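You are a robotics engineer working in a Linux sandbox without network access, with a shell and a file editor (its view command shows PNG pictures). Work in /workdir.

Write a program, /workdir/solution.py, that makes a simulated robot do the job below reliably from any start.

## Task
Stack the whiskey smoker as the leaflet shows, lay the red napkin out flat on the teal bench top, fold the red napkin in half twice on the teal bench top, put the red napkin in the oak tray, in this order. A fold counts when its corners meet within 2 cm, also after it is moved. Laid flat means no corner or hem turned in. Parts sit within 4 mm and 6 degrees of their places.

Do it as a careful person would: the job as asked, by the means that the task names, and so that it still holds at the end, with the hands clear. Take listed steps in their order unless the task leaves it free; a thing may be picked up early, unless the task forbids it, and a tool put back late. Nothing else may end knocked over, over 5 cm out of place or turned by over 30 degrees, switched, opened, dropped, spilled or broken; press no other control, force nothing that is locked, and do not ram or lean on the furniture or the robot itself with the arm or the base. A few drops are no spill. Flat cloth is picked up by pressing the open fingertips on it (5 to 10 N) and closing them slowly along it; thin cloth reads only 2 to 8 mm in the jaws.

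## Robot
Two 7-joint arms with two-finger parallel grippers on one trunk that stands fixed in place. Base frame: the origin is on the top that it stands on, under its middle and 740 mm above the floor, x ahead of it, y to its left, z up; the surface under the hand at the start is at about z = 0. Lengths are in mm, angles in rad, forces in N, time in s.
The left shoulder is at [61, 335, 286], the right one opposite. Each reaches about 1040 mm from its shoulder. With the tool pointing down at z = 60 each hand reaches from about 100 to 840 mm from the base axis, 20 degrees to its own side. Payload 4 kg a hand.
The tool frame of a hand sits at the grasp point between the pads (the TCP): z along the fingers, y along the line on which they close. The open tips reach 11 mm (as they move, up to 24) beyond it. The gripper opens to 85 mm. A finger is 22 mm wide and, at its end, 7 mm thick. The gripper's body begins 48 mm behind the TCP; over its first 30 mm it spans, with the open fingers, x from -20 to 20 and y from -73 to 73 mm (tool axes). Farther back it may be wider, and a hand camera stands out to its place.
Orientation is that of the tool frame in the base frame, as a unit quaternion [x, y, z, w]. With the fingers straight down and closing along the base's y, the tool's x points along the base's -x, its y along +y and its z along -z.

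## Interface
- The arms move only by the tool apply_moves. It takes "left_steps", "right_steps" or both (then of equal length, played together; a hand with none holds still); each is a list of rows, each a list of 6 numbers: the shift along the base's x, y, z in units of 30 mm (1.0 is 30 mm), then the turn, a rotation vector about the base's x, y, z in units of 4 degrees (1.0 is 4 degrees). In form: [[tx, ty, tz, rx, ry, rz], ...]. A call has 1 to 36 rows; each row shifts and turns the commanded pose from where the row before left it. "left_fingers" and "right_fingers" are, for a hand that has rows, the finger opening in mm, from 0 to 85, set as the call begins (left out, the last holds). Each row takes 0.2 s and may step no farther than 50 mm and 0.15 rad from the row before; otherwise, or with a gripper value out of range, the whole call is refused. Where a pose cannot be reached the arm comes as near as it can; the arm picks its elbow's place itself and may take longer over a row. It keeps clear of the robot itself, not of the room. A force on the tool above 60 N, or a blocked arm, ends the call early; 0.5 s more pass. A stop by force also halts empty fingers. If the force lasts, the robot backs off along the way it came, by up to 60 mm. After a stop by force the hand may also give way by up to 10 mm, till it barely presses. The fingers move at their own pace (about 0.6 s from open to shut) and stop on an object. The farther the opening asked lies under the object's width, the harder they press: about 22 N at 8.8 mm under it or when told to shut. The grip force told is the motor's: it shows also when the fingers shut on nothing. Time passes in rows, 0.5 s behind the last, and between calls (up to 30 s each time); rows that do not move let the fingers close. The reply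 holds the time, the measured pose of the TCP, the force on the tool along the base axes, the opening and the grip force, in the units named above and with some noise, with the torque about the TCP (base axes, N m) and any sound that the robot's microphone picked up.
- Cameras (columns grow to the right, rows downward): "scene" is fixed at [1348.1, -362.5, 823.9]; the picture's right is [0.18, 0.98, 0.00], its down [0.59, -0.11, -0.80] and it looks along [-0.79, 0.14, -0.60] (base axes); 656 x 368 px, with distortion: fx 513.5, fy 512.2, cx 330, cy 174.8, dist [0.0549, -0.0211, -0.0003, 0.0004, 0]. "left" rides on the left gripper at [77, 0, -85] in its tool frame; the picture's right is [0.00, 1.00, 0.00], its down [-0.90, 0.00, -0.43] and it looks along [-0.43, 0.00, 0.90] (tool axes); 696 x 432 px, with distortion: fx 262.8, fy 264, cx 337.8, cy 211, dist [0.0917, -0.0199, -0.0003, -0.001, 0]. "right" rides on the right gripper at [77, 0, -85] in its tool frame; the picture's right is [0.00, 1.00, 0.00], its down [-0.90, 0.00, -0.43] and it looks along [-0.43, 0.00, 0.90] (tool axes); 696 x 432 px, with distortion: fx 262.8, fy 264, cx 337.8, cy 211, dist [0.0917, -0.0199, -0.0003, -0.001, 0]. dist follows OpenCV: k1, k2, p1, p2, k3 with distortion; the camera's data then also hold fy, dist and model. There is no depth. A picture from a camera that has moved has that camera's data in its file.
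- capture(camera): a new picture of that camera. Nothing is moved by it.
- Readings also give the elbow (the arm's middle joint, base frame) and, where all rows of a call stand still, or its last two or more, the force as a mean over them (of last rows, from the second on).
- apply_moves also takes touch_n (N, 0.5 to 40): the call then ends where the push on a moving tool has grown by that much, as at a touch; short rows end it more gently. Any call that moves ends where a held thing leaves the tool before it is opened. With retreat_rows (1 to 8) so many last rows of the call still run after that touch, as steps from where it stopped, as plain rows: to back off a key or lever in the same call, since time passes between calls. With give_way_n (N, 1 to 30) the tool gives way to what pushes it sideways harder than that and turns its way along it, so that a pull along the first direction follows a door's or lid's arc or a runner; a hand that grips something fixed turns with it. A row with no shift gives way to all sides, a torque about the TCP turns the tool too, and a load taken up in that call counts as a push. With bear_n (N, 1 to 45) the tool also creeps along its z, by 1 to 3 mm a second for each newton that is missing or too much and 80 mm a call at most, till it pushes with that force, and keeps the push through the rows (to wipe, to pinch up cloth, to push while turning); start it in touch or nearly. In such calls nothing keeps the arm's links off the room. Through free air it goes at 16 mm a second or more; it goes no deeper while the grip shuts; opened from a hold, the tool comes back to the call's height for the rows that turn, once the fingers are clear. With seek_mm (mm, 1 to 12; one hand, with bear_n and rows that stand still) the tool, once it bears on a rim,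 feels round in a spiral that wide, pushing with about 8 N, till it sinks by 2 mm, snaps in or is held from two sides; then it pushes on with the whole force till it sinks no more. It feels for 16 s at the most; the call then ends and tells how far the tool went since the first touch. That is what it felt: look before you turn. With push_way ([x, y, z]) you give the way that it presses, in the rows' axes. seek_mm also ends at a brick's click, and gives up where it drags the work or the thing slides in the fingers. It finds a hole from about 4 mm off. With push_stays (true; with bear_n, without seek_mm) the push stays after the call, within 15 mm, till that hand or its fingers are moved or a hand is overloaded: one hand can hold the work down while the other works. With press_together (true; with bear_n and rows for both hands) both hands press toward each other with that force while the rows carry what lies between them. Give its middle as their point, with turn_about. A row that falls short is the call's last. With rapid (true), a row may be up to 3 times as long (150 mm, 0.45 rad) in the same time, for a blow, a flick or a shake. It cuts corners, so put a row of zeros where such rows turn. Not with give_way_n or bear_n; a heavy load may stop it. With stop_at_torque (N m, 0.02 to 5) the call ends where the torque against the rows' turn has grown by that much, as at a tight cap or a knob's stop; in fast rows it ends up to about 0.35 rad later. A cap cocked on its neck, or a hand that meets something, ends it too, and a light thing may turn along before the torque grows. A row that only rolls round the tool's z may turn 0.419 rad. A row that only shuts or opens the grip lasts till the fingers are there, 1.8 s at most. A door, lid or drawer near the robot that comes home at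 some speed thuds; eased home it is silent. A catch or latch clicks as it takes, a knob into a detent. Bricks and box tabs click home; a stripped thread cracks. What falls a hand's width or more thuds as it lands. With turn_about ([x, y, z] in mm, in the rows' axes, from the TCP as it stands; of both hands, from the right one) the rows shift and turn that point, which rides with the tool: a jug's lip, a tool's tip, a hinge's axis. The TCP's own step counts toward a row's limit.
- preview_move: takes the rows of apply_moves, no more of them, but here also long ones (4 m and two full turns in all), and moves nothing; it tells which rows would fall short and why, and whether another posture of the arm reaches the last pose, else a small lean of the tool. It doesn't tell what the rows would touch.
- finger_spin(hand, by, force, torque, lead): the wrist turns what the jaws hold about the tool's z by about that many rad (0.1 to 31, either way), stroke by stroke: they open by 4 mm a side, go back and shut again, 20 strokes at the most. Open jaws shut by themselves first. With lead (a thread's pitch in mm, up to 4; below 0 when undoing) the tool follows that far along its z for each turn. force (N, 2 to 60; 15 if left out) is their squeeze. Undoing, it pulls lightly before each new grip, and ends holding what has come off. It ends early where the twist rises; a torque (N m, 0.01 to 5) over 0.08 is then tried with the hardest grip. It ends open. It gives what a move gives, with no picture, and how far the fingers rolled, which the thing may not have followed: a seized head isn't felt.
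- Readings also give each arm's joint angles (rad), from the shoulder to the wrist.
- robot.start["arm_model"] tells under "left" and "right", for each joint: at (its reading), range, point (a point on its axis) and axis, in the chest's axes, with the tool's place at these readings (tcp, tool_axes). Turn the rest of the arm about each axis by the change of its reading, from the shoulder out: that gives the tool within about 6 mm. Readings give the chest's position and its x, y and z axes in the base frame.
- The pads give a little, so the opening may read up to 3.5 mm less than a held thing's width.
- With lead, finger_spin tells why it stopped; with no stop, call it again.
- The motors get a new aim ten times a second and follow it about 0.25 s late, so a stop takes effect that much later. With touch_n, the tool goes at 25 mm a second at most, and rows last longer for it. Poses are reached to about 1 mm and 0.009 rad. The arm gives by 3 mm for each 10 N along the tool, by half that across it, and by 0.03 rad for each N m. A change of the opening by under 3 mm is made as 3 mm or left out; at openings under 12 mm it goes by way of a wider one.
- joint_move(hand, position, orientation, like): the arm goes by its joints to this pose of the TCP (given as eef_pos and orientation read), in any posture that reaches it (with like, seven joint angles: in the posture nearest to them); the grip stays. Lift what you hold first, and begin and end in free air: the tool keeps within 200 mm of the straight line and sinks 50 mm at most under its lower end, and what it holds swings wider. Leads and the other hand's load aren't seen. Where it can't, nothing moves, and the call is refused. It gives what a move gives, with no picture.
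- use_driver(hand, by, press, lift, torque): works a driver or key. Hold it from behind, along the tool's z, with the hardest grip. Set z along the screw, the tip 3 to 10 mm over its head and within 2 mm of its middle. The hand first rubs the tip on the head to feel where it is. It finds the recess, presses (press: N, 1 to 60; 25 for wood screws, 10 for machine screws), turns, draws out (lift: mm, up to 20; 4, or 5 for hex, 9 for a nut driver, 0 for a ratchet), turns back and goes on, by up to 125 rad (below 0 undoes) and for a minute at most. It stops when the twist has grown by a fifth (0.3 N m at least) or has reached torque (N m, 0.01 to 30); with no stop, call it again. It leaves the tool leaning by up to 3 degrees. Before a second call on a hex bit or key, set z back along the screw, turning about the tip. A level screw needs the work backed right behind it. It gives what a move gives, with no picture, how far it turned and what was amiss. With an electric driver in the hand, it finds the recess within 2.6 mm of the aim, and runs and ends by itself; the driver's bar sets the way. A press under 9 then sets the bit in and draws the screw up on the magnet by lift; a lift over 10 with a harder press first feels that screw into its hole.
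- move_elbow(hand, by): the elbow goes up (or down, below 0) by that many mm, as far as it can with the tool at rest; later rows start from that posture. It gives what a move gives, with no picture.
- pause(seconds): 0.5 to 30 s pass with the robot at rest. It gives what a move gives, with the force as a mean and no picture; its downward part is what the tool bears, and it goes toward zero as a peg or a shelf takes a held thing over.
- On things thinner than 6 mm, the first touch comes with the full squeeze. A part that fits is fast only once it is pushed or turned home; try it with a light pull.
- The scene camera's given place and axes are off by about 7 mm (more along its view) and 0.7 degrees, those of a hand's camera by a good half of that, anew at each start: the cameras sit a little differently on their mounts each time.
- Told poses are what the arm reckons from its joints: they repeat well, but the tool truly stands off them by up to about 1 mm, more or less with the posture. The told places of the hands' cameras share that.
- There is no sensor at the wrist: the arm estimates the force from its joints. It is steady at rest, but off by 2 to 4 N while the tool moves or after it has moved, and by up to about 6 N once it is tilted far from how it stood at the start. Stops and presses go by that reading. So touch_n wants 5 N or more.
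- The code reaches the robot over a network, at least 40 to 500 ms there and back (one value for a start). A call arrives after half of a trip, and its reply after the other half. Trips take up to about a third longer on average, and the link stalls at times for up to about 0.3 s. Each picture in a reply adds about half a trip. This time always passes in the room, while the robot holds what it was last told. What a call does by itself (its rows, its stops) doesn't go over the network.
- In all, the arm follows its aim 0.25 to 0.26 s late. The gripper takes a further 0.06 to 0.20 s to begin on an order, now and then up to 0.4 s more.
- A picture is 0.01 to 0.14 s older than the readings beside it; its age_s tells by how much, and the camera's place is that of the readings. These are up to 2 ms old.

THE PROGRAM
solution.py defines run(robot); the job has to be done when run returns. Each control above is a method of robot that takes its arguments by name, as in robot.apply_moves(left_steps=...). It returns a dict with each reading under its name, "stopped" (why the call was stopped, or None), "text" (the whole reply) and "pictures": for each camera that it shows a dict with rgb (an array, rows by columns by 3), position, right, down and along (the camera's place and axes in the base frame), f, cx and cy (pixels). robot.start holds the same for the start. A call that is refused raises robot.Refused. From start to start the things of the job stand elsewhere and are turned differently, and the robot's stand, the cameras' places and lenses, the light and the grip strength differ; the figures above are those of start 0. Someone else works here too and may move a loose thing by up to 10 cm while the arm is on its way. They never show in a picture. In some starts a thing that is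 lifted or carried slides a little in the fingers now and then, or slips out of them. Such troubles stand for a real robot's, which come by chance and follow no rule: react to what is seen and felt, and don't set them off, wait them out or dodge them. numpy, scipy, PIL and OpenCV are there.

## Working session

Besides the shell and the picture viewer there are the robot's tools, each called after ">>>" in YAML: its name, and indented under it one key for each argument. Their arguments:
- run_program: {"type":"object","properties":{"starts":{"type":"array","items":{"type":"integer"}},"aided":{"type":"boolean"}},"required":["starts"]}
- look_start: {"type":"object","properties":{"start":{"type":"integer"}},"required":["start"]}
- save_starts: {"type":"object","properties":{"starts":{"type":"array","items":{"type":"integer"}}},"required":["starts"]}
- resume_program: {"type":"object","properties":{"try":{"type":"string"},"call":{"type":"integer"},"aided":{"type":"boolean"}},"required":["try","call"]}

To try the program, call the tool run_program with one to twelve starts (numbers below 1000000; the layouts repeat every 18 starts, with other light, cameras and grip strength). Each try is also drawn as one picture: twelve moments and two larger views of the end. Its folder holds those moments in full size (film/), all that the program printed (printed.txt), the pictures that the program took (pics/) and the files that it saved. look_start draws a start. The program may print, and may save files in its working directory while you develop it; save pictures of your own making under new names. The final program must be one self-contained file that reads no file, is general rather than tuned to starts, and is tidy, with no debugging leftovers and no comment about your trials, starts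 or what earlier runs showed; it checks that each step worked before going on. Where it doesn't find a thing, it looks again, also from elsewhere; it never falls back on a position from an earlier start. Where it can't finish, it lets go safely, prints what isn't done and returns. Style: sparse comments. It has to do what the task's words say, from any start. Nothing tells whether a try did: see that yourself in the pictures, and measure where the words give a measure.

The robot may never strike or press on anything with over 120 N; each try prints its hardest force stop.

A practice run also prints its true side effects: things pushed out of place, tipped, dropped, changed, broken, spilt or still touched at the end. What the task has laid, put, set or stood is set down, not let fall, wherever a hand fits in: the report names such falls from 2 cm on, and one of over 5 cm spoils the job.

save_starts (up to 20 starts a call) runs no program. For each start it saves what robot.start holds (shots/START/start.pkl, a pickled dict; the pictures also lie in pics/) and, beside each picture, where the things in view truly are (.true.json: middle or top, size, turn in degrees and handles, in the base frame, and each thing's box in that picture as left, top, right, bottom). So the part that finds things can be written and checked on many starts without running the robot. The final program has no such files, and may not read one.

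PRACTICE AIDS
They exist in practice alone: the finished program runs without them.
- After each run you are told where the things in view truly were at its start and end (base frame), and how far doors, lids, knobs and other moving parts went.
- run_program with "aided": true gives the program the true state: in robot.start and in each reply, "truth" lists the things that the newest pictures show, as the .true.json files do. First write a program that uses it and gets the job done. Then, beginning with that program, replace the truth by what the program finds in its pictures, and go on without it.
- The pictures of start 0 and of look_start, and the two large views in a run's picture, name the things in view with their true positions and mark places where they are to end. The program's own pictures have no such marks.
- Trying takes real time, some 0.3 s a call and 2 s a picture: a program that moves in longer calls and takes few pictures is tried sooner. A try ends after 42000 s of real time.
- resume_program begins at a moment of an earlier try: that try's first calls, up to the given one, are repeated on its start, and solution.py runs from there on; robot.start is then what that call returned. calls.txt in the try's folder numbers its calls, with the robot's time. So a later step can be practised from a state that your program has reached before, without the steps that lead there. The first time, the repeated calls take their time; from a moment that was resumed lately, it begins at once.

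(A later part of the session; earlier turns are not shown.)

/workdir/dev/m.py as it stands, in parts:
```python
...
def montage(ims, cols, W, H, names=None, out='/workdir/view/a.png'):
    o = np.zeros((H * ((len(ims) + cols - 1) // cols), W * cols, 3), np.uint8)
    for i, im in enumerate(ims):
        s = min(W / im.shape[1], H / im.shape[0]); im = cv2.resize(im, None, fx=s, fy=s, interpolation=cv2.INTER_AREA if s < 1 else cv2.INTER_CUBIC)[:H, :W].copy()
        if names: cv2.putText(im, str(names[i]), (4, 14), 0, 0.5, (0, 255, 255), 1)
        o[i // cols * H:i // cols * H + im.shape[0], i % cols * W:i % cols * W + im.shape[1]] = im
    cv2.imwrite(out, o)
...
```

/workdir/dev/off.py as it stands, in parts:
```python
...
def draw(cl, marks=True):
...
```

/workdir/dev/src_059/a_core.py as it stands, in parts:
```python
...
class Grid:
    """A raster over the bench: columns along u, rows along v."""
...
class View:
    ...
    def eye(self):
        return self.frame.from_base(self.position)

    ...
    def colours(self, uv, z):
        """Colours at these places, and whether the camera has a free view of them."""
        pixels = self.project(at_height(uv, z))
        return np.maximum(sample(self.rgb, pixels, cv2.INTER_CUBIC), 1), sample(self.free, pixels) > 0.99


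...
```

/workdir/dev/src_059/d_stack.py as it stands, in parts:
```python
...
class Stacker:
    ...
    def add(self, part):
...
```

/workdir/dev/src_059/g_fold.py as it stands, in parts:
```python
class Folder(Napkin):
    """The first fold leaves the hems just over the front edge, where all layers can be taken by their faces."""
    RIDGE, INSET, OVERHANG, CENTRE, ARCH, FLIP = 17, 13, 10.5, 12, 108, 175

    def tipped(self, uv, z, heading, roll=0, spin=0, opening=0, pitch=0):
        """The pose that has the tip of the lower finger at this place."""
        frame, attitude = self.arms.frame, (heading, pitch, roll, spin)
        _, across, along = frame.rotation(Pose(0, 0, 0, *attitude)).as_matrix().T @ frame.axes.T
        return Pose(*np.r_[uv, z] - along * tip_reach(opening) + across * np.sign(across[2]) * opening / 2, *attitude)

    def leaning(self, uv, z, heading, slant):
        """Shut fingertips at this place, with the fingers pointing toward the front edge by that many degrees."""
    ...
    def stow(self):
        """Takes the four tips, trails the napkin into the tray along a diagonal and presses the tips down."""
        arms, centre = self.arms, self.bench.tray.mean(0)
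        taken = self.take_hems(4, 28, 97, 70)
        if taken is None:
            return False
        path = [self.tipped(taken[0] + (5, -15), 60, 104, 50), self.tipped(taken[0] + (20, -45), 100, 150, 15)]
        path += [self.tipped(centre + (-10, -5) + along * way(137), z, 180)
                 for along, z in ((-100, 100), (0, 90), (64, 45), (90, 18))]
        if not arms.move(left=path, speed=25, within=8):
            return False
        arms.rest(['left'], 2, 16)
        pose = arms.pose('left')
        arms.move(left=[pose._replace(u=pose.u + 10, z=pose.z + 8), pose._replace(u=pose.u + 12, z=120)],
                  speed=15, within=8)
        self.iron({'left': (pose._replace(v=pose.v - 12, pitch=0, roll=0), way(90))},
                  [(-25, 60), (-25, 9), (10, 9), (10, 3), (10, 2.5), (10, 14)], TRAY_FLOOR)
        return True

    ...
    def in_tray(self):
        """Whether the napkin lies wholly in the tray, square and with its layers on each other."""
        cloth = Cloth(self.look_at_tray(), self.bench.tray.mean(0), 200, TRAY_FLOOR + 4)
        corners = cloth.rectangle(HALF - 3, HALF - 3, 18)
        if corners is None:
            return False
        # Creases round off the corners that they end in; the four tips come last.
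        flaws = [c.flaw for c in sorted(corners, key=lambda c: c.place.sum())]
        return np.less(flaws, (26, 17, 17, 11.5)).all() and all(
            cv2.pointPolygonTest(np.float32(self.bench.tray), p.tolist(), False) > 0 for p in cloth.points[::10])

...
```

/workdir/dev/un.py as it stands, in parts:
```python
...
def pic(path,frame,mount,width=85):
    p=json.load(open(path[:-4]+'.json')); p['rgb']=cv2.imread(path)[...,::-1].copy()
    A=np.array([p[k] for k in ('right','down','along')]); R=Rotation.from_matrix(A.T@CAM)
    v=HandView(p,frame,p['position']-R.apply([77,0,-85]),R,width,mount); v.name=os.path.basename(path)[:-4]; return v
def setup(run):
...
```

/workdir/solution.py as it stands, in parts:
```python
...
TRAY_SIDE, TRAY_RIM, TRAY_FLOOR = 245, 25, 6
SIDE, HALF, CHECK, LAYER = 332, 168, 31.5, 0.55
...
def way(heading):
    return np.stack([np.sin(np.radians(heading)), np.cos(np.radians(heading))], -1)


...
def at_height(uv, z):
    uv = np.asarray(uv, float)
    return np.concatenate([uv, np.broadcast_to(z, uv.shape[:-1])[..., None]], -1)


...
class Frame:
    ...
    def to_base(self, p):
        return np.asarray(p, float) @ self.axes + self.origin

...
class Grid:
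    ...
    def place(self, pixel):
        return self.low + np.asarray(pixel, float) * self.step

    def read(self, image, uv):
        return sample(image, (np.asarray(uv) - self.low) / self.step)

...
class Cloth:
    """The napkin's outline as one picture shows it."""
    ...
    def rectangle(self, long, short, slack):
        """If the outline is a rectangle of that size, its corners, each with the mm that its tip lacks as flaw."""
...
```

View /workdir/view/a.png

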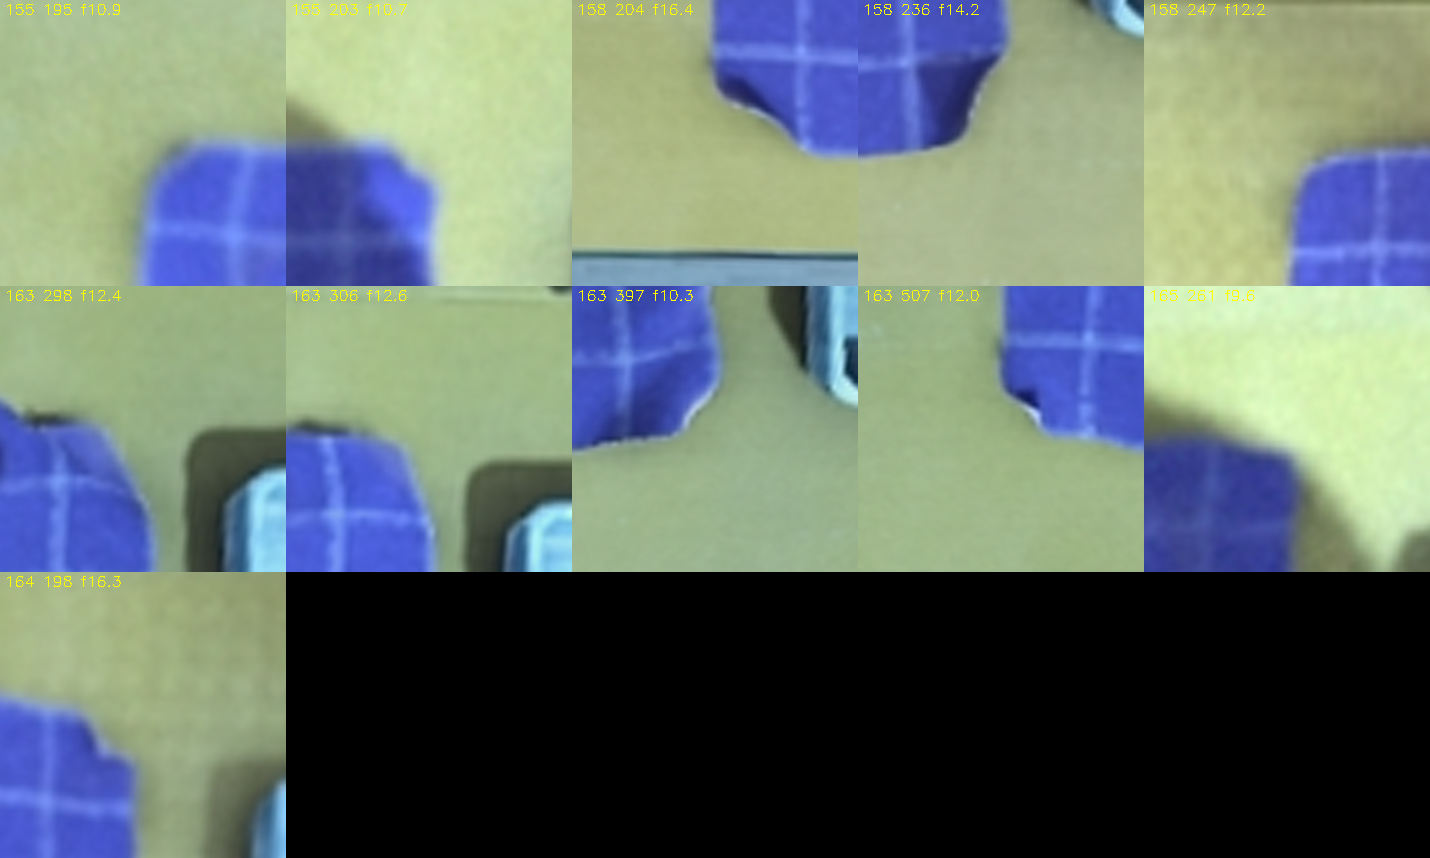

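```bash
cd /workdir; python3 - <<'E'
p='src/g_fold.py'; s=open(p).read()
old='''        # Creases round off the corners that they end in; the four tips come last.
        flaws = [c.flaw for c in sorted(corners, key=lambda c: c.place.sum())]
        return np.less(flaws, (26, 17, 17, 11.5)).all() and all(
'''
new='''        # Creases round off all corners but the one where the four tips meet.
        tips = max(corners, key=lambda c: c.place @ way(self.DIAGONAL))
        return tips.flaw < 11.5 and max(c.flaw for c in corners) < 17 and all(
'''
assert s.count(old)==1; s=s.replace(old,new)
old="    RIDGE, INSET, OVERHANG, CENTRE, ARCH, FLIP = 17, 13, 10.5, 12, 108, 175\n"
assert s.count(old)==1; s=s.replace(old,"    RIDGE, INSET, OVERHANG, CENTRE, ARCH, FLIP, DIAGONAL = 17, 13, 10.5, 12, 108, 175, 137\n")
assert s.count('along * way(137)')==1; s=s.replace('along * way(137)','along * way(self.DIAGONAL)')
open(p,'w').write(s)
E
cat src/[a-z]_*.py > solution.py; python3 dev/names.py; awk 'length>120' solution.py | wc -l; diff <(cat dev/src_059/[a-z]_*.py) solution.py
cat > dev/t47.py <<'E'
from un import *
import importlib.util
sp=importlib.util.spec_from_file_location('S','/workdir/solution.py'); S=importlib.util.module_from_spec(sp); sp.loader.exec_module(S)
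for run,name in (('058_start148','245'),('059_start163','203'),('059_start163','562'),('059_start158','296'),('059_start161','250')):
    a,b,R,L=setup(run); v=pic([l for l in L if os.path.basename(l).startswith(name)][0],a.frame,a.mount['left'])
    f=S.Folder(a,b); f.look_at_tray=lambda:v
    k=S.Cloth(v,b.tray.mean(0),200,TRAY_FLOOR+4).rectangle(HALF-3,HALF-3,60); t=max(k,key=lambda c:c.place@way(137))
    print(run,name,f.in_tray(),'tips at',a.frame.to_base(at_height(t.place,0))[:2].round())
E
cd dev && timeout 400 python3 t47.py
```

```text
undefined: [] unused: []
unknown attrs: [] unused defs: ['misses', 'pusher']
0
1455c1455
<     RIDGE, INSET, OVERHANG, CENTRE, ARCH, FLIP = 17, 13, 10.5, 12, 108, 175
---
>     RIDGE, INSET, OVERHANG, CENTRE, ARCH, FLIP, DIAGONAL = 17, 13, 10.5, 12, 108, 175, 137
1598c1598
<         path += [self.tipped(centre + (-10, -5) + along * way(137), z, 180)
---
>         path += [self.tipped(centre + (-10, -5) + along * way(self.DIAGONAL), z, 180)
1629,1631c1629,1631
<         # Creases round off the corners that they end in; the four tips come last.
<         flaws = [c.flaw for c in sorted(corners, key=lambda c: c.place.sum())]
<         return np.less(flaws, (26, 17, 17, 11.5)).all() and all(
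---
>         # Creases round off all corners but the one where the four tips meet.
>         tips = max(corners, key=lambda c: c.place @ way(self.DIAGONAL))
>         return tips.flaw < 11.5 and max(c.flaw for c in corners) < 17 and all(
058_start148 245 True tips at [ 52. 156.]
059_start163 203 False tips at [ 36. 149.]
059_start163 562 True tips at [ 38. 146.]
059_start158 296 True tips at [ 44. 142.]
059_start161 250 True tips at [ 38. 172.]
```

```bash
cd /workdir; cat src/a_core.py src/c_arms.py; grep -n '#\|"""' src/b_parts.py
```

```text
"""Stack the whiskey smoker, lay the napkin flat, fold it twice and put it in the tray.

Work is planned in bench coordinates (mm): u along the bench's front edge, v toward
that edge, z up. A hand's heading is where its camera looks: 0 along +v, 90 along +u.
"""
from collections import namedtuple
from itertools import permutations, product

import cv2
import numpy as np
from scipy import ndimage
from scipy.optimize import least_squares
from scipy.spatial.distance import cdist
from scipy.spatial.transform import Rotation

TRAY_SIDE, TRAY_RIM, TRAY_FLOOR = 245, 25, 6
SIDE, HALF, CHECK, LAYER = 332, 168, 31.5, 0.55
HAND_LENGTH, WRIST_REACH = 310, (265, 718)
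HANDS = ('left', 'right')
MIRROR = {'left': -1, 'right': 1}
DOWN = Rotation.from_quat([0, 1, 0, 0])
Pose = namedtuple('Pose', 'u v z heading pitch roll spin', defaults=(0.0, 0.0, 0.0))


class Failed(Exception):
    pass


class Blocked(Failed):
    pass


def norm(a):
    return np.linalg.norm(a, axis=-1)


def unit(a):
    return a / np.maximum(norm(a), 1e-9)[..., None]


def cross(a, b):
    return a[..., 0] * b[..., 1] - a[..., 1] * b[..., 0]


def way(heading):
    return np.stack([np.sin(np.radians(heading)), np.cos(np.radians(heading))], -1)


def heading_of(d):
    return np.degrees(np.arctan2(d[0], d[1]))


def wrap(angle):
    return (angle + 180) % 360 - 180


def at_height(uv, z):
    uv = np.asarray(uv, float)
    return np.concatenate([uv, np.broadcast_to(z, uv.shape[:-1])[..., None]], -1)


def tip_reach(opening):
    """How far the fingertips stand beyond the TCP."""
    return np.sqrt(57.15 ** 2 - (opening / 2 - 5.3) ** 2) - 32.4


class Frame:
    def __init__(self, origin=(0, 0), yaw=0.0):
        self.origin, self.yaw = at_height(origin, 0), yaw
        c, s = np.cos(np.radians(yaw)), np.sin(np.radians(yaw))
        self.axes = np.array([[-s, c, 0], [c, s, 0], [0, 0, 1]])

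    def to_base(self, p):
        return np.asarray(p, float) @ self.axes + self.origin

    def from_base(self, p):
        return (np.asarray(p, float) - self.origin) @ self.axes.T

    def rotation(self, pose):
        lean = Rotation.from_euler('ZYX', [self.yaw + pose.heading, pose.pitch, pose.roll], degrees=True)
        return lean * DOWN * Rotation.from_euler('z', pose.spin, degrees=True)


class Grid:
    """A raster over the bench: columns along u, rows along v."""

    def __init__(self, low, high, step):
        self.low, self.step = np.array(low, float), step
        self.uv = np.stack(np.meshgrid(np.arange(low[0], high[0], step), np.arange(low[1], high[1], step)), -1)
        self.shape = self.uv.shape[:2]

    def place(self, pixel):
        return self.low + np.asarray(pixel, float) * self.step

    def read(self, image, uv):
        return sample(image, (np.asarray(uv) - self.low) / self.step)

    def disc(self, radius):
        n = 2 * int(round(radius / self.step)) + 1
        return cv2.getStructuringElement(cv2.MORPH_ELLIPSE, (n, n))

    def grow(self, mask, radius):
        return (cv2.dilate if radius > 0 else cv2.erode)(np.uint8(mask), self.disc(abs(radius))) > 0

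    def ring_mean(self, image, inner, outer):
        n = int(outer / self.step) + 1
        r = np.hypot(*np.mgrid[-n:n + 1, -n:n + 1]) * self.step
        kernel = np.float32((r >= inner) & (r <= outer))
        return cv2.filter2D(np.float32(image), -1, kernel / kernel.sum(), borderType=cv2.BORDER_CONSTANT)


def sample(image, pixels, method=cv2.INTER_LINEAR):
    pixels = np.float32(np.clip(pixels, -9, 9999))
    flat = pixels.reshape(-1, pixels.shape[-2] if pixels.ndim > 1 else 1, 2)
    out = cv2.remap(np.float32(image), flat[..., 0], flat[..., 1], method)
    return out.reshape(pixels.shape[:-1] + image.shape[2:])


def largest(mask):
    labels, n = ndimage.label(mask)
    if n == 0:
        return np.zeros(mask.shape, bool)
    return labels == 1 + np.argmax(np.bincount(labels.ravel())[1:])


def outline(mask):
    found = cv2.findContours(np.uint8(mask), cv2.RETR_EXTERNAL, cv2.CHAIN_APPROX_NONE)[0]
    return max(found, key=len)[:, 0]


class View:
    def __init__(self, picture, frame):
        self.picture, self.frame = picture, frame
        self.rgb = np.float32(picture['rgb']) + 6
        self.free = np.ones(self.rgb.shape[:2], np.uint8)
        self.lens = np.array([[picture['f'], 0, picture['cx']], [0, picture['fy'], picture['cy']], [0, 0, 1.0]])
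        self.position = np.array(picture['position'])
        self.axes = np.array([picture[k] for k in ('right', 'down', 'along')])

    @property
    def eye(self):
        return self.frame.from_base(self.position)

    def project(self, points):
        d = (self.frame.to_base(points) - self.position) @ self.axes.T
        x, y = np.moveaxis(d[..., :2] / np.maximum(d[..., 2:], 1e-3), -1, 0)
        k1, k2, p1, p2, k3 = self.picture['dist']
        r2 = np.minimum(x * x + y * y, 3.0)
        s = 1 + r2 * (k1 + r2 * (k2 + r2 * k3))
        x, y = x * s + 2 * p1 * x * y + p2 * (r2 + 2 * x * x), y * s + p1 * (r2 + 2 * y * y) + 2 * p2 * x * y
        return np.stack([x, y], -1) * self.lens.diagonal()[:2] + self.lens[:2, 2]

    def hit(self, pixels, z):
        """Where the rays of these pixels meet the level z."""
        xy = cv2.undistortPoints(np.float64(pixels).reshape(-1, 1, 2), self.lens, np.float64(self.picture['dist']))
        rays = at_height(xy[:, 0], 1) @ self.axes @ self.frame.axes.T
        eye = self.eye
        return (eye[:2] + rays[:, :2] * ((z - eye[2]) / rays[:, 2])[:, None]).reshape(np.shape(pixels))

    def colours(self, uv, z):
        """Colours at these places, and whether the camera has a free view of them."""
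        pixels = self.project(at_height(uv, z))
        return np.maximum(sample(self.rgb, pixels, cv2.INTER_CUBIC), 1), sample(self.free, pixels) > 0.99


class HandView(View):
    """A picture of a hand's camera, without the fingers and with the error of its mount taken out."""

    def __init__(self, picture, frame, tcp, rotation, opening, mount):
        super().__init__(picture, frame)
        self.tcp, self.rotation = np.array(tcp), rotation
        self.remount(mount)
        tip, half = tip_reach(opening), opening / 2
        for side in (-1, 1):
            finger = [(x, side * y, z) for x, y, z in (
                (13, half - 2, tip + 2), (13, half + 9, tip + 2), (-13, half - 2, tip + 2), (-13, half + 9, tip + 2),
                (-13, half - 2, tip - 40), (15, half + 16, tip - 38))]
            link = [(x, side * y, z) for x in (-20, 21) for y, z in (
                (half - 2, tip - 36), (half + 26, tip - 38), (76, -62), (0, -52), (0, -75))]
            for points in (finger, link):
                pixels = self.project(frame.from_base(self.tcp + rotation.apply(points)))
                cv2.fillConvexPoly(self.free, cv2.convexHull(np.int32(np.clip(pixels, -3000, 3000))), 0)
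        self.free = cv2.erode(self.free, np.ones((11, 11), np.uint8), borderValue=0)

    def remount(self, mount):
        self.position = self.picture['position'] + self.rotation.apply(mount[:3])
        turn = Rotation.from_rotvec(self.rotation.apply(np.radians(mount[3:])))
        self.axes = turn.apply([self.picture[k] for k in ('right', 'down', 'along')])


def greenness(rgb):
    return (rgb[..., 1] - rgb[..., 0]) / (rgb[..., 1] + rgb[..., 0])


def yellowness(rgb):
    return (rgb[..., 1] - rgb[..., 2]) / (rgb[..., 1] + rgb[..., 2])


def tints(rgb, seen):
    """Greenness and yellowness, both counted from the bench top's."""
    rgb = cv2.GaussianBlur(rgb, (0, 0), 0.8)
    green, yellow = greenness(rgb), yellowness(rgb)
    top = seen & (green > 0.04) & (yellow < 0.15)
    if top.sum() < 50:
        return green - 0.12, yellow - 0.06
    return green - np.percentile(green[top], 35), yellow - np.median(yellow[top])


def is_teal(green, yellow):
    return (green > -0.06) & (yellow < 0.09)


def redness(green, yellow):
    """About 0 for the bench top and for wood, and 0.25 or more for the napkin."""
    return -green - 1.25 * yellow


class Arms:
    """Moves and looks, in bench coordinates."""

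    def __init__(self, robot):
        self.robot, self.state, self.frame = robot, robot.start, Frame()
        self.mount = {hand: np.zeros(6) for hand in HANDS}
        chest = np.array(robot.start['chest position'])
        self.shoulders = {hand: chest + robot.start['arm_model'][hand]['point'][1] for hand in HANDS}

    def shoulder(self, hand):
        return self.frame.from_base(self.shoulders[hand])[:2]

    def outward(self, hand, uv):
        return heading_of(np.asarray(uv) - self.shoulder(hand))

    def unwound(self, hand, pose):
        """The wrist cannot turn through the heading that points straight away from the shoulder."""
        outward = self.outward(hand, pose[:2])
        return pose._replace(heading=outward + (pose.heading - outward) % 360)

    def can_head(self, hand, uv, heading, margin=25):
        return abs(wrap(heading - self.outward(hand, uv))) > margin

    def attitude(self, hand, pose):
        """The tool's rotation at a pose, leaning as far as it takes to keep the wrist within reach."""
        rotation = self.frame.rotation(pose)
        arm, tool = self.frame.to_base(pose[:3]) - self.shoulders[hand], rotation.apply([0, 0, 1])
        cosines = (arm @ arm + HAND_LENGTH ** 2 - np.square(WRIST_REACH)) / (2 * norm(arm) * HAND_LENGTH)
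        angle = np.arccos(unit(arm) @ tool)
        excess = angle - np.clip(angle, *np.arccos(np.clip(cosines, -1, 1)))
        return Rotation.from_rotvec(unit(np.cross(tool, arm)) * excess) * rotation

    def rotation(self, hand):
        return Rotation.from_quat(self.state[hand + '_orientation'])

    def pose(self, hand):
        """A steep slant is told as roll and spin for the left hand, and as pitch for the right one."""
        rises = self.rotation(hand).as_matrix()[2]
        spin = wrap(heading_of(rises) + 90) - 90 if hand == 'left' and rises[2] > -0.7 else 0
        unspun = self.rotation(hand) * Rotation.from_euler('z', -spin, degrees=True)
        yaw, pitch, roll = (unspun * DOWN.inv()).as_euler('ZYX', degrees=True)
        pose = Pose(*self.frame.from_base(self.state[hand + '_eef_pos']), yaw - self.frame.yaw, pitch, roll, spin)
        pose = self.unwound(hand, pose)
        wound = np.degrees(self.state[hand + '_joint angles'][6]) * MIRROR[hand]
        slip = wound + 180 - (pose.heading - spin - self.outward(hand, pose[:2]))
        return pose._replace(heading=pose.heading + 360 * round(slip / 360))

    def width(self, hand):
        return self.state[hand + '_width']

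    def look(self, hand):
        picture = self.robot.capture(camera=hand)['pictures'][hand]
        return HandView(picture, self.frame, self.state[hand + '_eef_pos'], self.rotation(hand), self.width(hand),
                        self.mount[hand])

    def play(self, rows, fingers=None, **options):
        for first in range(0, len(next(iter(rows.values()))), 36):
            steps = {hand + '_steps': np.array(rows[hand][first:first + 36], float).tolist() for hand in rows}
            steps.update({hand + '_fingers': float(w) for hand, w in (fingers or {}).items() if first == 0})
            self.state = self.robot.apply_moves(**steps, **options)
            if self.state['stopped']:
                break
        return self.state['stopped']

    def row(self, *shift):
        return np.r_[np.array(shift) @ self.frame.axes / 30, 0, 0, 0]

    def rest(self, hands, rows=2, opening=None, **options):
        fingers = None if opening is None else {hand: opening for hand in hands}
        return self.play({hand: np.zeros((rows, 6)) for hand in hands}, fingers, **options)

    def glide(self, paths, speed=45, fingers=None, settle=0, **options):
        """Both hands pass through their poses in step. Returns why they were stopped, if they were."""
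        now = {hand: self.pose(hand) for hand in paths}
        turned = {hand: self.rotation(hand) for hand in paths}
        rows = {hand: [] for hand in paths}
        for i in range(max(map(len, paths.values()))):
            aims = {hand: self.unwound(hand, path[min(i, len(path) - 1)]) for hand, path in paths.items()}
            spans = {hand: np.subtract(aims[hand], now[hand]) for hand in paths}
            count = int(max(max(norm(s[:3]) / speed, norm(s[3:]) / 8) for s in spans.values())) + 1
            for hand, span in spans.items():
                shift = span[:3] @ self.frame.axes / count
                for k in range(1, count + 1):
                    rotation = self.attitude(hand, Pose(*(now[hand] + span * k / count)))
                    turn = (rotation * turned[hand].inv()).as_rotvec(degrees=True)
                    turn *= min(1, 8.5 / max(norm(turn), 1e-9))
                    turned[hand] = Rotation.from_rotvec(turn, degrees=True) * turned[hand]
                    rows[hand].append(np.r_[shift / 30, turn / 4])
            now = aims
        return self.play({hand: rows[hand] + [np.zeros(6)] * settle for hand in rows}, fingers, **options)

    def miss(self, hand, pose):
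        turn = (self.attitude(hand, pose) * self.rotation(hand).inv()).magnitude()
        return max(norm(np.subtract(self.pose(hand)[:3], pose[:3])), np.degrees(turn) / 2)

    def move(self, speed=45, fingers=None, within=3.0, **paths):
        """Glides and makes sure of the arrival. Returns False where a held thing left the fingers."""
        paths = {hand: [path] if isinstance(path, Pose) else list(path) for hand, path in paths.items()}
        for _ in range(4):
            stopped = self.glide(paths, speed, fingers, settle=int(within < 2))
            if stopped and 'left the tool' in stopped:
                return False
            if stopped:
                raise Blocked('an arm was stopped on its way: ' + stopped)
            paths, fingers = {hand: path[-1:] for hand, path in paths.items()}, None
            if all(self.miss(hand, path[0]) <= within for hand, path in paths.items()):
                return True
        if any(self.miss(hand, path[0]) > 12 for hand, path in paths.items()):
            raise Blocked('a pose is out of reach')
        return True

    def raised(self, hand, z):
        pose = self.pose(hand)
        return pose._replace(z=max(z, pose.z))

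    def travel(self, height, fingers=None, **poses):
        """Up to that height, across, and down to the poses."""
        paths = {hand: [self.raised(hand, height), pose._replace(z=max(height, pose.z)), pose]
                 for hand, pose in poses.items()}
        return self.move(fingers=fingers, **paths)

    def take_posture(self, hand, pose):
        """Goes to a pose with the elbow up and the wrist unwound."""
        pose = self.unwound(hand, pose)
        outward = self.outward(hand, pose[:2])
        swing, wrist = np.radians([outward + self.frame.yaw, pose.heading - outward - 180]) * MIRROR[hand]
        try:
            self.state = self.robot.joint_move(
                hand=hand, position=self.frame.to_base(pose[:3]).tolist(),
                orientation=self.frame.rotation(pose).as_quat().tolist(),
                like=[float(swing), 0.5, 0.0, 1.1, 0.0, 1.5, float(wrist)])
        except self.robot.Refused:
            self.move(**{hand: pose})
            self.raise_elbow(hand)

    def straighten(self, hand):
        """Brings an arm in free air back to its usual posture."""
        joints = self.state[hand + '_joint angles']
        if joints[5] < 0.3 or abs(joints[2]) > 1.0:
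            self.take_posture(hand, self.pose(hand))
        self.raise_elbow(hand)

    def raise_elbow(self, hand):
        try:
            self.state = self.robot.move_elbow(hand=hand, by=200)
        except self.robot.Refused:
            pass

    def let_go(self):
        """Lowers a hand that still holds something till it touches, opens it and lifts it clear."""
        for hand in HANDS:
            if self.width(hand) > 0.6 and self.state[hand + '_gripper_force'] > 5:
                self.glide({hand: [self.pose(hand)._replace(z=tip_reach(0) + 5)]}, 10, touch_n=8)
                self.rest([hand], 2, min(self.width(hand) + 25, 85))
            self.glide({hand: [self.raised(hand, 220)]}, 30)
3:# An edge is a circle on top of a wall; seat is the height of the part's foot in the stack.
14:# The wooden parts as cylinders (radius, bottom, top), the widest first, and their tilt when they lie on their side.
20:    """The likeliest place of a part that stands on the bench, and how well it fits (0 to 1)."""
43:    """Strength of an edge along each direction, at each offset from its radius."""
60:    """The exact place of a part near guess, the share of its edges that agree, and how much too large it looks."""
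102:    """The error of a camera's mount (mm and degrees, tool axes), from parts seen from several sides."""
141:    """Points along the rays that graze a wooden part near guess."""
156:    """The foot and the axis of a wooden part that lies anyhow, and the share of its outlines that agree."""
```

>>> run_program:
  starts: [166,167,168,169,170,171,172,173,174,175,176,177]

```text
start 166: the program ran to its end; ended at 360 s after 196 calls; force stops 0; side effects: none; picture: runs/060_start166/film.png
truly, at the start (base frame, mm): slate coaster middle [608.0, -103.0, 9.0], turned 152.0 degrees; tasting glass middle [677.0, -320.0, 33.0], turned 103.0 degrees; smoker chimney middle [632.0, -406.0, 18.0], turned 133.0 degrees; chip basket middle [544.0, -330.0, 12.0], turned 156.0 degrees; smoker lid middle [520.0, -261.0, 16.0], turned 128.0 degrees; red napkin middle [398.0, -69.0, 21.0], its own corners [[453.0, -134.0, 1.0], [340.0, -124.0, 1.0], [337.0, 47.0, 1.0], [497.0, -27.0, 1.0]], 31% lying open; teal bench top top [318.0, -177.0, 0.0], turned 135.0 degrees; leaflet middle [463.0, -500.0, 133.0], turned 138.0 degrees
truly, at the end (base frame, mm): slate coaster middle [720.0, -213.0, 9.0], turned 151.0 degrees; tasting glass middle [720.0, -213.0, 44.0], turned 121.0 degrees; smoker chimney middle [721.0, -213.0, 87.0], turned 146.0 degrees; smoker lid middle [720.0, -213.0, 121.0], turned 128.0 degrees; red napkin middle [162.0, 150.0, 9.0], its own corners [[53.0, 139.0, 15.0], [47.0, 150.0, 7.0], [52.0, 145.0, 10.0], [56.0, 141.0, 14.0]], 26% lying open; teal bench top top [318.0, -177.0, 0.0], turned 135.0 degrees; tray top [173.0, 152.0, 6.0], turned 135.0 degrees; oak tray middle [173.0, 152.0, 13.0], turned 135.0 degrees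; leaflet middle [463.0, -500.0, 133.0], turned 138.0 degrees
done

start 167: the program ran to its end; ended at 635 s after 342 calls; force stops 0; side effects: none; picture: runs/060_start167/film.png
truly, at the start (base frame, mm): slate coaster middle [605.0, -286.0, 9.0], turned 135.0 degrees; tasting glass middle [713.0, -185.0, 33.0], turned 155.0 degrees; smoker chimney middle [722.0, -340.0, 18.0], turned 115.0 degrees; chip basket middle [506.0, -394.0, 12.0], turned 141.0 degrees; smoker lid middle [399.0, -268.0, 16.0], turned 101.0 degrees; red napkin middle [398.0, -69.0, 21.0], its own corners [[453.0, -134.0, 1.0], [340.0, -124.0, 1.0], [337.0, 47.0, 1.0], [497.0, -27.0, 1.0]], 31% lying open; teal bench top top [318.0, -177.0, 0.0], turned 135.0 degrees; tray top [173.0, 152.0, 6.0], turned 135.0 degrees; leaflet middle [446.0, -565.0, 133.0], turned 136.0 degrees; oak tray middle [173.0, 152.0, 13.0], turned 135.0 degrees
truly, at the end (base frame, mm): slate coaster middle [601.0, -326.0, 9.0], turned 138.0 degrees; tasting glass middle [600.0, -325.0, 44.0], turned 149.0 degrees; smoker chimney middle [601.0, -325.0, 87.0], turned 116.0 degrees; smoker lid middle [601.0, -325.0, 121.0], turned 92.0 degrees; red napkin middle [161.0, 151.0, 12.0], its own corners [[51.0, 152.0, 7.0], [55.0, 138.0, 14.0], [55.0, 139.0, 15.0], [52.0, 143.0, 17.0]], 25% lying open; teal bench top top [318.0, -177.0, 0.0], turned 135.0 degrees; tray top [173.0, 152.0, 6.0], turned 135.0 degrees; oak tray middle [173.0, 152.0, 13.0], turned 135.0 degrees; leaflet middle [446.0, -565.0, 133.0], turned 136.0 degrees
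done

start 168: the program ran to its end; ended at 338 s after 196 calls; force stops 0; side effects: none; picture: runs/060_start168/film.png
truly, at the start (base frame, mm): slate coaster middle [628.0, -165.0, 9.0], turned 156.0 degrees; tasting glass middle [683.0, -300.0, 33.0], turned 114.0 degrees; smoker chimney middle [544.0, -460.0, 18.0], turned 120.0 degrees; chip basket middle [558.0, -264.0, 12.0], turned 144.0 degrees; smoker lid middle [464.0, -252.0, 16.0], turned 141.0 degrees; red napkin middle [398.0, -69.0, 21.0], its own corners [[453.0, -134.0, 1.0], [340.0, -124.0, 1.0], [337.0, 47.0, 1.0], [497.0, -27.0, 1.0]], 31% lying open; teal bench top top [318.0, -177.0, 0.0], turned 135.0 degrees; tray top [173.0, 152.0, 6.0], turned 135.0 degrees; leaflet middle [375.0, -519.0, 133.0], turned 133.0 degrees
truly, at the end (base frame, mm): slate coaster middle [699.0, -242.0, 9.0], turned 154.0 degrees; tasting glass middle [699.0, -241.0, 44.0], turned 125.0 degrees; smoker chimney middle [699.0, -242.0, 87.0], turned 143.0 degrees; smoker lid middle [699.0, -243.0, 121.0], turned 138.0 degrees; red napkin middle [163.0, 142.0, 9.0], its own corners [[54.0, 133.0, 15.0], [51.0, 134.0, 7.0], [53.0, 130.0, 9.0], [55.0, 135.0, 12.0]], 26% lying open; teal bench top top [318.0, -177.0, 0.0], turned 135.0 degrees; tray top [173.0, 152.0, 6.0], turned 135.0 degrees; oak tray middle [173.0, 152.0, 13.0], turned 135.0 degrees; leaflet middle [375.0, -519.0, 133.0], turned 133.0 degrees
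done

start 169: the program ran to its end; ended at 339 s after 193 calls; force stops 0; side effects: none; picture: runs/060_start169/film.png
truly, at the start (base frame, mm): slate coaster middle [639.0, -242.0, 9.0], turned 113.0 degrees; tasting glass middle [731.0, -381.0, 33.0], turned 100.0 degrees; smoker chimney middle [627.0, -449.0, 18.0], turned 112.0 degrees; chip basket middle [468.0, -405.0, 12.0], turned 164.0 degrees; smoker lid middle [520.0, -307.0, 16.0], turned 143.0 degrees; red napkin middle [398.0, -69.0, 21.0], its own corners [[453.0, -134.0, 1.0], [340.0, -124.0, 1.0], [337.0, 47.0, 1.0], [497.0, -27.0, 1.0]], 31% lying open; teal bench top top [318.0, -177.0, 0.0], turned 135.0 degrees; tray top [173.0, 152.0, 6.0], turned 135.0 degrees; leaflet middle [423.0, -569.0, 133.0], turned 132.0 degrees
truly, at the end (base frame, mm): slate coaster middle [670.0, -266.0, 9.0], turned 113.0 degrees; tasting glass middle [670.0, -265.0, 44.0], turned 112.0 degrees; smoker chimney middle [671.0, -264.0, 87.0], turned 131.0 degrees; smoker lid middle [672.0, -264.0, 121.0], turned 161.0 degrees; red napkin middle [164.0, 145.0, 9.0], its own corners [[53.0, 136.0, 13.0], [51.0, 137.0, 7.0], [52.0, 135.0, 8.0], [56.0, 139.0, 11.0]], 25% lying open; teal bench top top [318.0, -177.0, 0.0], turned 135.0 degrees; tray top [173.0, 152.0, 6.0], turned 135.0 degrees; oak tray middle [173.0, 152.0, 13.0], turned 135.0 degrees; leaflet middle [423.0, -569.0, 133.0], turned 132.0 degrees
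done

start 170: the program ran to its end; ended at 427 s after 203 calls; force stops 0; side effects: none; picture: runs/060_start170/film.png
truly, at the start (base frame, mm): slate coaster middle [615.0, -169.0, 9.0], turned 105.0 degrees; tasting glass middle [660.0, -326.0, 33.0], turned 145.0 degrees; smoker chimney middle [619.0, -434.0, 18.0], turned 102.0 degrees; chip basket middle [572.0, -353.0, 12.0], turned 145.0 degrees; smoker lid middle [507.0, -329.0, 16.0], turned 115.0 degrees; red napkin middle [398.0, -69.0, 21.0], its own corners [[453.0, -134.0, 1.0], [340.0, -124.0, 1.0], [337.0, 47.0, 1.0], [497.0, -27.0, 1.0]], 31% lying open; teal bench top top [318.0, -177.0, 0.0], turned 135.0 degrees; tray top [173.0, 152.0, 6.0], turned 135.0 degrees; leaflet middle [452.0, -515.0, 133.0], turned 131.0 degrees
truly, at the end (base frame, mm): slate coaster middle [692.0, -244.0, 9.0], turned 102.0 degrees; tasting glass middle [692.0, -243.0, 44.0], turned 161.0 degrees; smoker chimney middle [692.0, -243.0, 87.0], turned 120.0 degrees; smoker lid middle [692.0, -243.0, 121.0], turned 122.0 degrees; red napkin middle [163.0, 145.0, 9.0], its own corners [[53.0, 135.0, 16.0], [49.0, 141.0, 7.0], [53.0, 133.0, 8.0], [58.0, 140.0, 12.0]], 26% lying open; teal bench top top [318.0, -177.0, 0.0], turned 135.0 degrees; tray top [173.0, 152.0, 6.0], turned 135.0 degrees; oak tray middle [173.0, 152.0, 13.0], turned 135.0 degrees; leaflet middle [452.0, -515.0, 133.0], turned 131.0 degrees
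done

start 171: the program ran to its end; ended at 347 s after 196 calls; force stops 0; side effects: none; picture: runs/060_start171/film.png
truly, at the start (base frame, mm): slate coaster middle [608.0, -182.0, 9.0], turned 149.0 degrees; tasting glass middle [710.0, -270.0, 33.0], turned 125.0 degrees; smoker chimney middle [676.0, -435.0, 18.0], turned 150.0 degrees; chip basket middle [588.0, -384.0, 12.0], turned 102.0 degrees; smoker lid middle [518.0, -325.0, 16.0], turned 137.0 degrees; red napkin middle [398.0, -69.0, 21.0], its own corners [[453.0, -134.0, 1.0], [340.0, -124.0, 1.0], [337.0, 47.0, 1.0], [497.0, -27.0, 1.0]], 31% lying open; teal bench top top [318.0, -177.0, 0.0], turned 135.0 degrees; tray top [173.0, 152.0, 6.0], turned 135.0 degrees; leaflet middle [444.0, -537.0, 133.0], turned 119.0 degrees
truly, at the end (base frame, mm): slate coaster middle [682.0, -254.0, 9.0], turned 150.0 degrees; tasting glass middle [682.0, -254.0, 44.0], turned 135.0 degrees; smoker chimney middle [682.0, -254.0, 87.0], turned 167.0 degrees; smoker lid middle [682.0, -253.0, 121.0], turned 143.0 degrees; red napkin middle [159.0, 153.0, 9.0], its own corners [[49.0, 145.0, 11.0], [46.0, 149.0, 7.0], [47.0, 150.0, 8.0], [49.0, 149.0, 12.0]], 25% lying open; teal bench top top [318.0, -177.0, 0.0], turned 135.0 degrees; tray top [173.0, 152.0, 6.0], turned 135.0 degrees; oak tray middle [173.0, 152.0, 13.0], turned 135.0 degrees; leaflet middle [444.0, -537.0, 133.0], turned 119.0 degrees
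done

start 172: the program ran to its end; ended at 363 s after 197 calls; force stops 0; side effects: none; picture: runs/060_start172/film.png
truly, at the start (base frame, mm): slate coaster middle [613.0, -176.0, 9.0], turned 108.0 degrees; tasting glass middle [786.0, -240.0, 33.0], turned 147.0 degrees; smoker chimney middle [659.0, -411.0, 18.0], turned 167.0 degrees; chip basket middle [532.0, -369.0, 12.0], turned 110.0 degrees; smoker lid middle [495.0, -277.0, 16.0], turned 148.0 degrees; red napkin middle [398.0, -69.0, 21.0], its own corners [[453.0, -134.0, 1.0], [340.0, -124.0, 1.0], [337.0, 47.0, 1.0], [497.0, -27.0, 1.0]], 31% lying open; teal bench top top [318.0, -177.0, 0.0], turned 135.0 degrees; tray top [173.0, 152.0, 6.0], turned 135.0 degrees; leaflet middle [440.0, -507.0, 133.0], turned 127.0 degrees
truly, at the end (base frame, mm): slate coaster middle [687.0, -249.0, 9.0], turned 103.0 degrees; tasting glass middle [687.0, -248.0, 44.0], turned 148.0 degrees; smoker chimney middle [686.0, -249.0, 87.0], turned -177.0 degrees; smoker lid middle [685.0, -251.0, 121.0], turned 143.0 degrees; red napkin middle [161.0, 140.0, 9.0], its own corners [[52.0, 134.0, 13.0], [46.0, 142.0, 7.0], [51.0, 135.0, 8.0], [54.0, 134.0, 12.0]], 25% lying open; teal bench top top [318.0, -177.0, 0.0], turned 135.0 degrees; tray top [173.0, 152.0, 6.0], turned 135.0 degrees; oak tray middle [173.0, 152.0, 13.0], turned 135.0 degrees; leaflet middle [440.0, -507.0, 133.0], turned 127.0 degrees
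done

start 173: the program ran to its end; ended at 366 s after 212 calls; force stops 0; side effects: none; picture: runs/060_start173/film.png
truly, at the start (base frame, mm): slate coaster middle [629.0, -223.0, 9.0], turned 116.0 degrees; tasting glass middle [745.0, -310.0, 33.0], turned 147.0 degrees; smoker chimney middle [664.0, -400.0, 18.0], turned 123.0 degrees; chip basket middle [547.0, -320.0, 12.0], turned 129.0 degrees; smoker lid middle [460.0, -311.0, 16.0], turned 138.0 degrees; red napkin middle [398.0, -69.0, 21.0], its own corners [[453.0, -134.0, 1.0], [340.0, -124.0, 1.0], [337.0, 47.0, 1.0], [497.0, -27.0, 1.0]], 31% lying open; teal bench top top [318.0, -177.0, 0.0], turned 135.0 degrees; leaflet middle [439.0, -551.0, 133.0], turned 140.0 degrees
truly, at the end (base frame, mm): slate coaster middle [677.0, -262.0, 9.0], turned 117.0 degrees; tasting glass middle [676.0, -262.0, 44.0], turned 157.0 degrees; smoker chimney middle [677.0, -261.0, 87.0], turned 140.0 degrees; smoker lid middle [677.0, -261.0, 121.0], turned 141.0 degrees; red napkin middle [159.0, 152.0, 9.0], its own corners [[51.0, 145.0, 9.0], [44.0, 145.0, 7.0], [55.0, 146.0, 14.0], [75.0, 149.0, 9.0]], 25% lying open; teal bench top top [318.0, -177.0, 0.0], turned 135.0 degrees; tray top [173.0, 152.0, 6.0], turned 135.0 degrees; oak tray middle [173.0, 152.0, 13.0], turned 135.0 degrees; leaflet middle [439.0, -551.0, 133.0], turned 140.0 degrees
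done

start 174: the program ran to its end; ended at 333 s after 194 calls; force stops 0; side effects: none; picture: runs/060_start174/film.png
truly, at the start (base frame, mm): slate coaster middle [605.0, -236.0, 9.0], turned 110.0 degrees; tasting glass middle [753.0, -362.0, 33.0], turned 113.0 degrees; smoker chimney middle [635.0, -419.0, 18.0], turned 140.0 degrees; chip basket middle [549.0, -339.0, 12.0], turned 147.0 degrees; smoker lid middle [468.0, -308.0, 16.0], turned 145.0 degrees; red napkin middle [398.0, -69.0, 21.0], its own corners [[453.0, -134.0, 1.0], [340.0, -124.0, 1.0], [337.0, 47.0, 1.0], [497.0, -27.0, 1.0]], 31% lying open; teal bench top top [318.0, -177.0, 0.0], turned 135.0 degrees; tray top [173.0, 152.0, 6.0], turned 135.0 degrees; leaflet middle [406.0, -470.0, 133.0], turned 140.0 degrees
truly, at the end (base frame, mm): slate coaster middle [655.0, -278.0, 9.0], turned 107.0 degrees; tasting glass middle [654.0, -278.0, 44.0], turned 120.0 degrees; smoker chimney middle [655.0, -278.0, 87.0], turned 154.0 degrees; smoker lid middle [655.0, -277.0, 121.0], turned 143.0 degrees; red napkin middle [162.0, 143.0, 9.0], its own corners [[53.0, 139.0, 13.0], [50.0, 138.0, 7.0], [50.0, 135.0, 13.0], [57.0, 142.0, 13.0]], 26% lying open; teal bench top top [318.0, -177.0, 0.0], turned 135.0 degrees; tray top [173.0, 152.0, 6.0], turned 135.0 degrees; oak tray middle [173.0, 152.0, 13.0], turned 135.0 degrees; leaflet middle [406.0, -470.0, 133.0], turned 140.0 degrees
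done

start 175: the program ran to its end; ended at 355 s after 197 calls; force stops 0; side effects: none; picture: runs/060_start175/film.png
truly, at the start (base frame, mm): slate coaster middle [654.0, -209.0, 9.0], turned 117.0 degrees; tasting glass middle [738.0, -324.0, 33.0], turned 132.0 degrees; smoker chimney middle [623.0, -433.0, 18.0], turned 155.0 degrees; chip basket middle [585.0, -316.0, 12.0], turned 120.0 degrees; smoker lid middle [493.0, -397.0, 16.0], turned 163.0 degrees; red napkin middle [398.0, -69.0, 21.0], its own corners [[453.0, -134.0, 1.0], [340.0, -124.0, 1.0], [337.0, 47.0, 1.0], [497.0, -27.0, 1.0]], 31% lying open; teal bench top top [318.0, -177.0, 0.0], turned 135.0 degrees; tray top [173.0, 152.0, 6.0], turned 135.0 degrees; leaflet middle [433.0, -565.0, 133.0], turned 130.0 degrees
truly, at the end (base frame, mm): slate coaster middle [692.0, -242.0, 9.0], turned 117.0 degrees; tasting glass middle [692.0, -241.0, 44.0], turned 143.0 degrees; smoker chimney middle [693.0, -242.0, 87.0], turned 173.0 degrees; smoker lid middle [693.0, -241.0, 121.0], turned 179.0 degrees; red napkin middle [150.0, 154.0, 11.0], its own corners [[41.0, 166.0, 16.0], [52.0, 151.0, 7.0], [41.0, 159.0, 7.0], [40.0, 163.0, 17.0]], 25% lying open; teal bench top top [318.0, -177.0, 0.0], turned 135.0 degrees; tray top [173.0, 152.0, 6.0], turned 135.0 degrees; oak tray middle [173.0, 152.0, 13.0], turned 135.0 degrees; leaflet middle [433.0, -565.0, 133.0], turned 130.0 degrees
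done

start 176: the program ran to its end; ended at 361 s after 185 calls; force stops 0; side effects: none; picture: runs/060_start176/film.png
truly, at the start (base frame, mm): slate coaster middle [576.0, -206.0, 9.0], turned 142.0 degrees; tasting glass middle [658.0, -335.0, 33.0], turned 131.0 degrees; smoker chimney middle [486.0, -413.0, 18.0], turned 116.0 degrees; chip basket middle [397.0, -351.0, 12.0], turned 155.0 degrees; smoker lid middle [453.0, -259.0, 16.0], turned 112.0 degrees; red napkin middle [398.0, -69.0, 21.0], its own corners [[453.0, -134.0, 1.0], [340.0, -124.0, 1.0], [337.0, 47.0, 1.0], [497.0, -27.0, 1.0]], 31% lying open; teal bench top top [318.0, -177.0, 0.0], turned 135.0 degrees; leaflet middle [396.0, -550.0, 133.0], turned 135.0 degrees
truly, at the end (base frame, mm): slate coaster middle [654.0, -282.0, 9.0], turned 142.0 degrees; tasting glass middle [653.0, -282.0, 44.0], turned 146.0 degrees; smoker chimney middle [654.0, -282.0, 87.0], turned 132.0 degrees; smoker lid middle [654.0, -282.0, 121.0], turned 106.0 degrees; red napkin middle [158.0, 148.0, 9.0], its own corners [[50.0, 146.0, 7.0], [46.0, 143.0, 8.0], [50.0, 144.0, 10.0], [50.0, 141.0, 11.0]], 26% lying open; teal bench top top [318.0, -177.0, 0.0], turned 135.0 degrees; tray top [173.0, 152.0, 6.0], turned 135.0 degrees; oak tray middle [173.0, 152.0, 13.0], turned 135.0 degrees; leaflet middle [396.0, -550.0, 133.0], turned 135.0 degrees
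done

start 177: the program ran to its end; ended at 440 s after 205 calls; force stops 0; side effects: none; picture: runs/060_start177/film.png
truly, at the start (base frame, mm): slate coaster middle [668.0, -196.0, 9.0], turned 152.0 degrees; tasting glass middle [774.0, -303.0, 33.0], turned 160.0 degrees; smoker chimney middle [633.0, -416.0, 18.0], turned 112.0 degrees; chip basket middle [593.0, -317.0, 12.0], turned 100.0 degrees; smoker lid middle [483.0, -258.0, 16.0], turned 136.0 degrees; red napkin middle [398.0, -69.0, 21.0], its own corners [[453.0, -134.0, 1.0], [340.0, -124.0, 1.0], [337.0, 47.0, 1.0], [497.0, -27.0, 1.0]], 31% lying open; teal bench top top [318.0, -177.0, 0.0], turned 135.0 degrees; tray top [173.0, 152.0, 6.0], turned 135.0 degrees; leaflet middle [425.0, -526.0, 133.0], turned 154.0 degrees
truly, at the end (base frame, mm): slate coaster middle [705.0, -232.0, 9.0], turned 151.0 degrees; tasting glass middle [705.0, -231.0, 44.0], turned 171.0 degrees; smoker chimney middle [706.0, -231.0, 87.0], turned 127.0 degrees; smoker lid middle [706.0, -231.0, 121.0], turned 135.0 degrees; red napkin middle [166.0, 146.0, 9.0], its own corners [[58.0, 134.0, 15.0], [53.0, 137.0, 7.0], [54.0, 133.0, 9.0], [61.0, 137.0, 14.0]], 26% lying open; teal bench top top [318.0, -177.0, 0.0], turned 135.0 degrees; tray top [173.0, 152.0, 6.0], turned 135.0 degrees; oak tray middle [173.0, 152.0, 13.0], turned 135.0 degrees; leaflet middle [425.0, -526.0, 133.0], turned 154.0 degrees
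done
```

```bash
cd /workdir; cp -r src dev/src_060; python3 - <<'E'
import numpy as np
from scipy.spatial.distance import pdist
D={166:([[720,-213],[720,-213],[721,-213],[720,-213]],[[53,139,15],[47,150,7],[52,145,10],[56,141,14]]),
167:([[601,-326],[600,-325],[601,-325],[601,-325]],[[51,152,7],[55,138,14],[55,139,15],[52,143,17]]),
168:([[699,-242],[699,-241],[699,-242],[699,-243]],[[54,133,15],[51,134,7],[53,130,9],[55,135,12]]),
169:([[670,-266],[670,-265],[671,-264],[672,-264]],[[53,136,13],[51,137,7],[52,135,8],[56,139,11]]),
170:([[692,-244],[692,-243],[692,-243],[692,-243]],[[53,135,16],[49,141,7],[53,133,8],[58,140,12]]),
171:([[682,-254],[682,-254],[682,-254],[682,-253]],[[49,145,11],[46,149,7],[47,150,8],[49,149,12]]),
172:([[687,-249],[687,-248],[686,-249],[685,-251]],[[52,134,13],[46,142,7],[51,135,8],[54,134,12]]),
173:([[677,-262],[676,-262],[677,-261],[677,-261]],[[51,145,9],[44,145,7],[55,146,14],[75,149,9]]),
174:([[655,-278],[654,-278],[655,-278],[655,-277]],[[53,139,13],[50,138,7],[50,135,13],[57,142,13]]),
175:([[692,-242],[692,-241],[693,-242],[693,-241]],[[41,166,16],[52,151,7],[41,159,7],[40,163,17]]),
176:([[654,-282],[653,-282],[654,-282],[654,-282]],[[50,146,7],[46,143,8],[50,144,10],[50,141,11]]),
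177:([[705,-232],[705,-231],[706,-231],[706,-231]],[[58,134,15],[53,137,7],[54,133,9],[61,137,14]])}
for s,(p,c) in D.items():
    p=np.array(p,float);c=np.array(c,float)
    print(s,'stack max off %.1f'%pdist(p).max(),'corners flat %.1f 3d %.1f'%(pdist(c[:,:2]).max(),pdist(c).max()))
E
cat > dev/t48.py <<'E'
from un import *
ims=[];names=[]
for run in ('060_start173','060_start175','059_start161','060_start171'):
    a,b,R,L=setup(run)
    r=[r for r in R if r>L[4] and pic(r,a.frame,a.mount['right']).eye[2]>490][-1]
    ims.append(draw(Cloth(pic(r,a.frame,a.mount['right'])))[80:520,80:520]); names.append(run[-3:]+' flat')
    for l,(c,s) in zip([x for x in L if x>r][-4:],(((0,80),200),((100,90),150),((100,90),150),(b.tray.mean(0),150))):
        v=pic(l,a.frame,a.mount['left'])
        if l==[x for x in L if x>r][-2]: pass
        g=Grid(np.subtract(c,s),np.add(c,s),s/170); rgb,_=v.colours(g.uv,5); rgb=np.float32(rgb)
        ims.append(np.uint8(np.clip(rgb/np.percentile(rgb,99)*255,0,255))[...,::-1]); names.append(run[-3:]+' '+v.name[:3])
montage(ims,5,300,300,names)
E
cd dev && timeout 500 python3 t48.py
```

```text
166 stack max off 1.0 corners flat 12.7 3d 14.9
167 stack max off 1.4 corners flat 14.6 3d 16.2
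168 stack max off 2.0 corners flat 5.4 3d 8.6
169 stack max off 2.8 corners flat 5.7 3d 6.7
170 stack max off 1.0 corners flat 9.1 3d 11.5
171 stack max off 1.0 corners flat 5.4 3d 6.4
172 stack max off 3.6 corners flat 11.3 3d 12.4
173 stack max off 1.4 corners flat 31.3 3d 31.3
174 stack max off 1.4 corners flat 9.9 3d 10.0
175 stack max off 1.4 corners flat 18.6 3d 20.7
176 stack max off 1.0 corners flat 5.0 3d 6.4
177 stack max off 1.4 corners flat 8.1 3d 10.6
```

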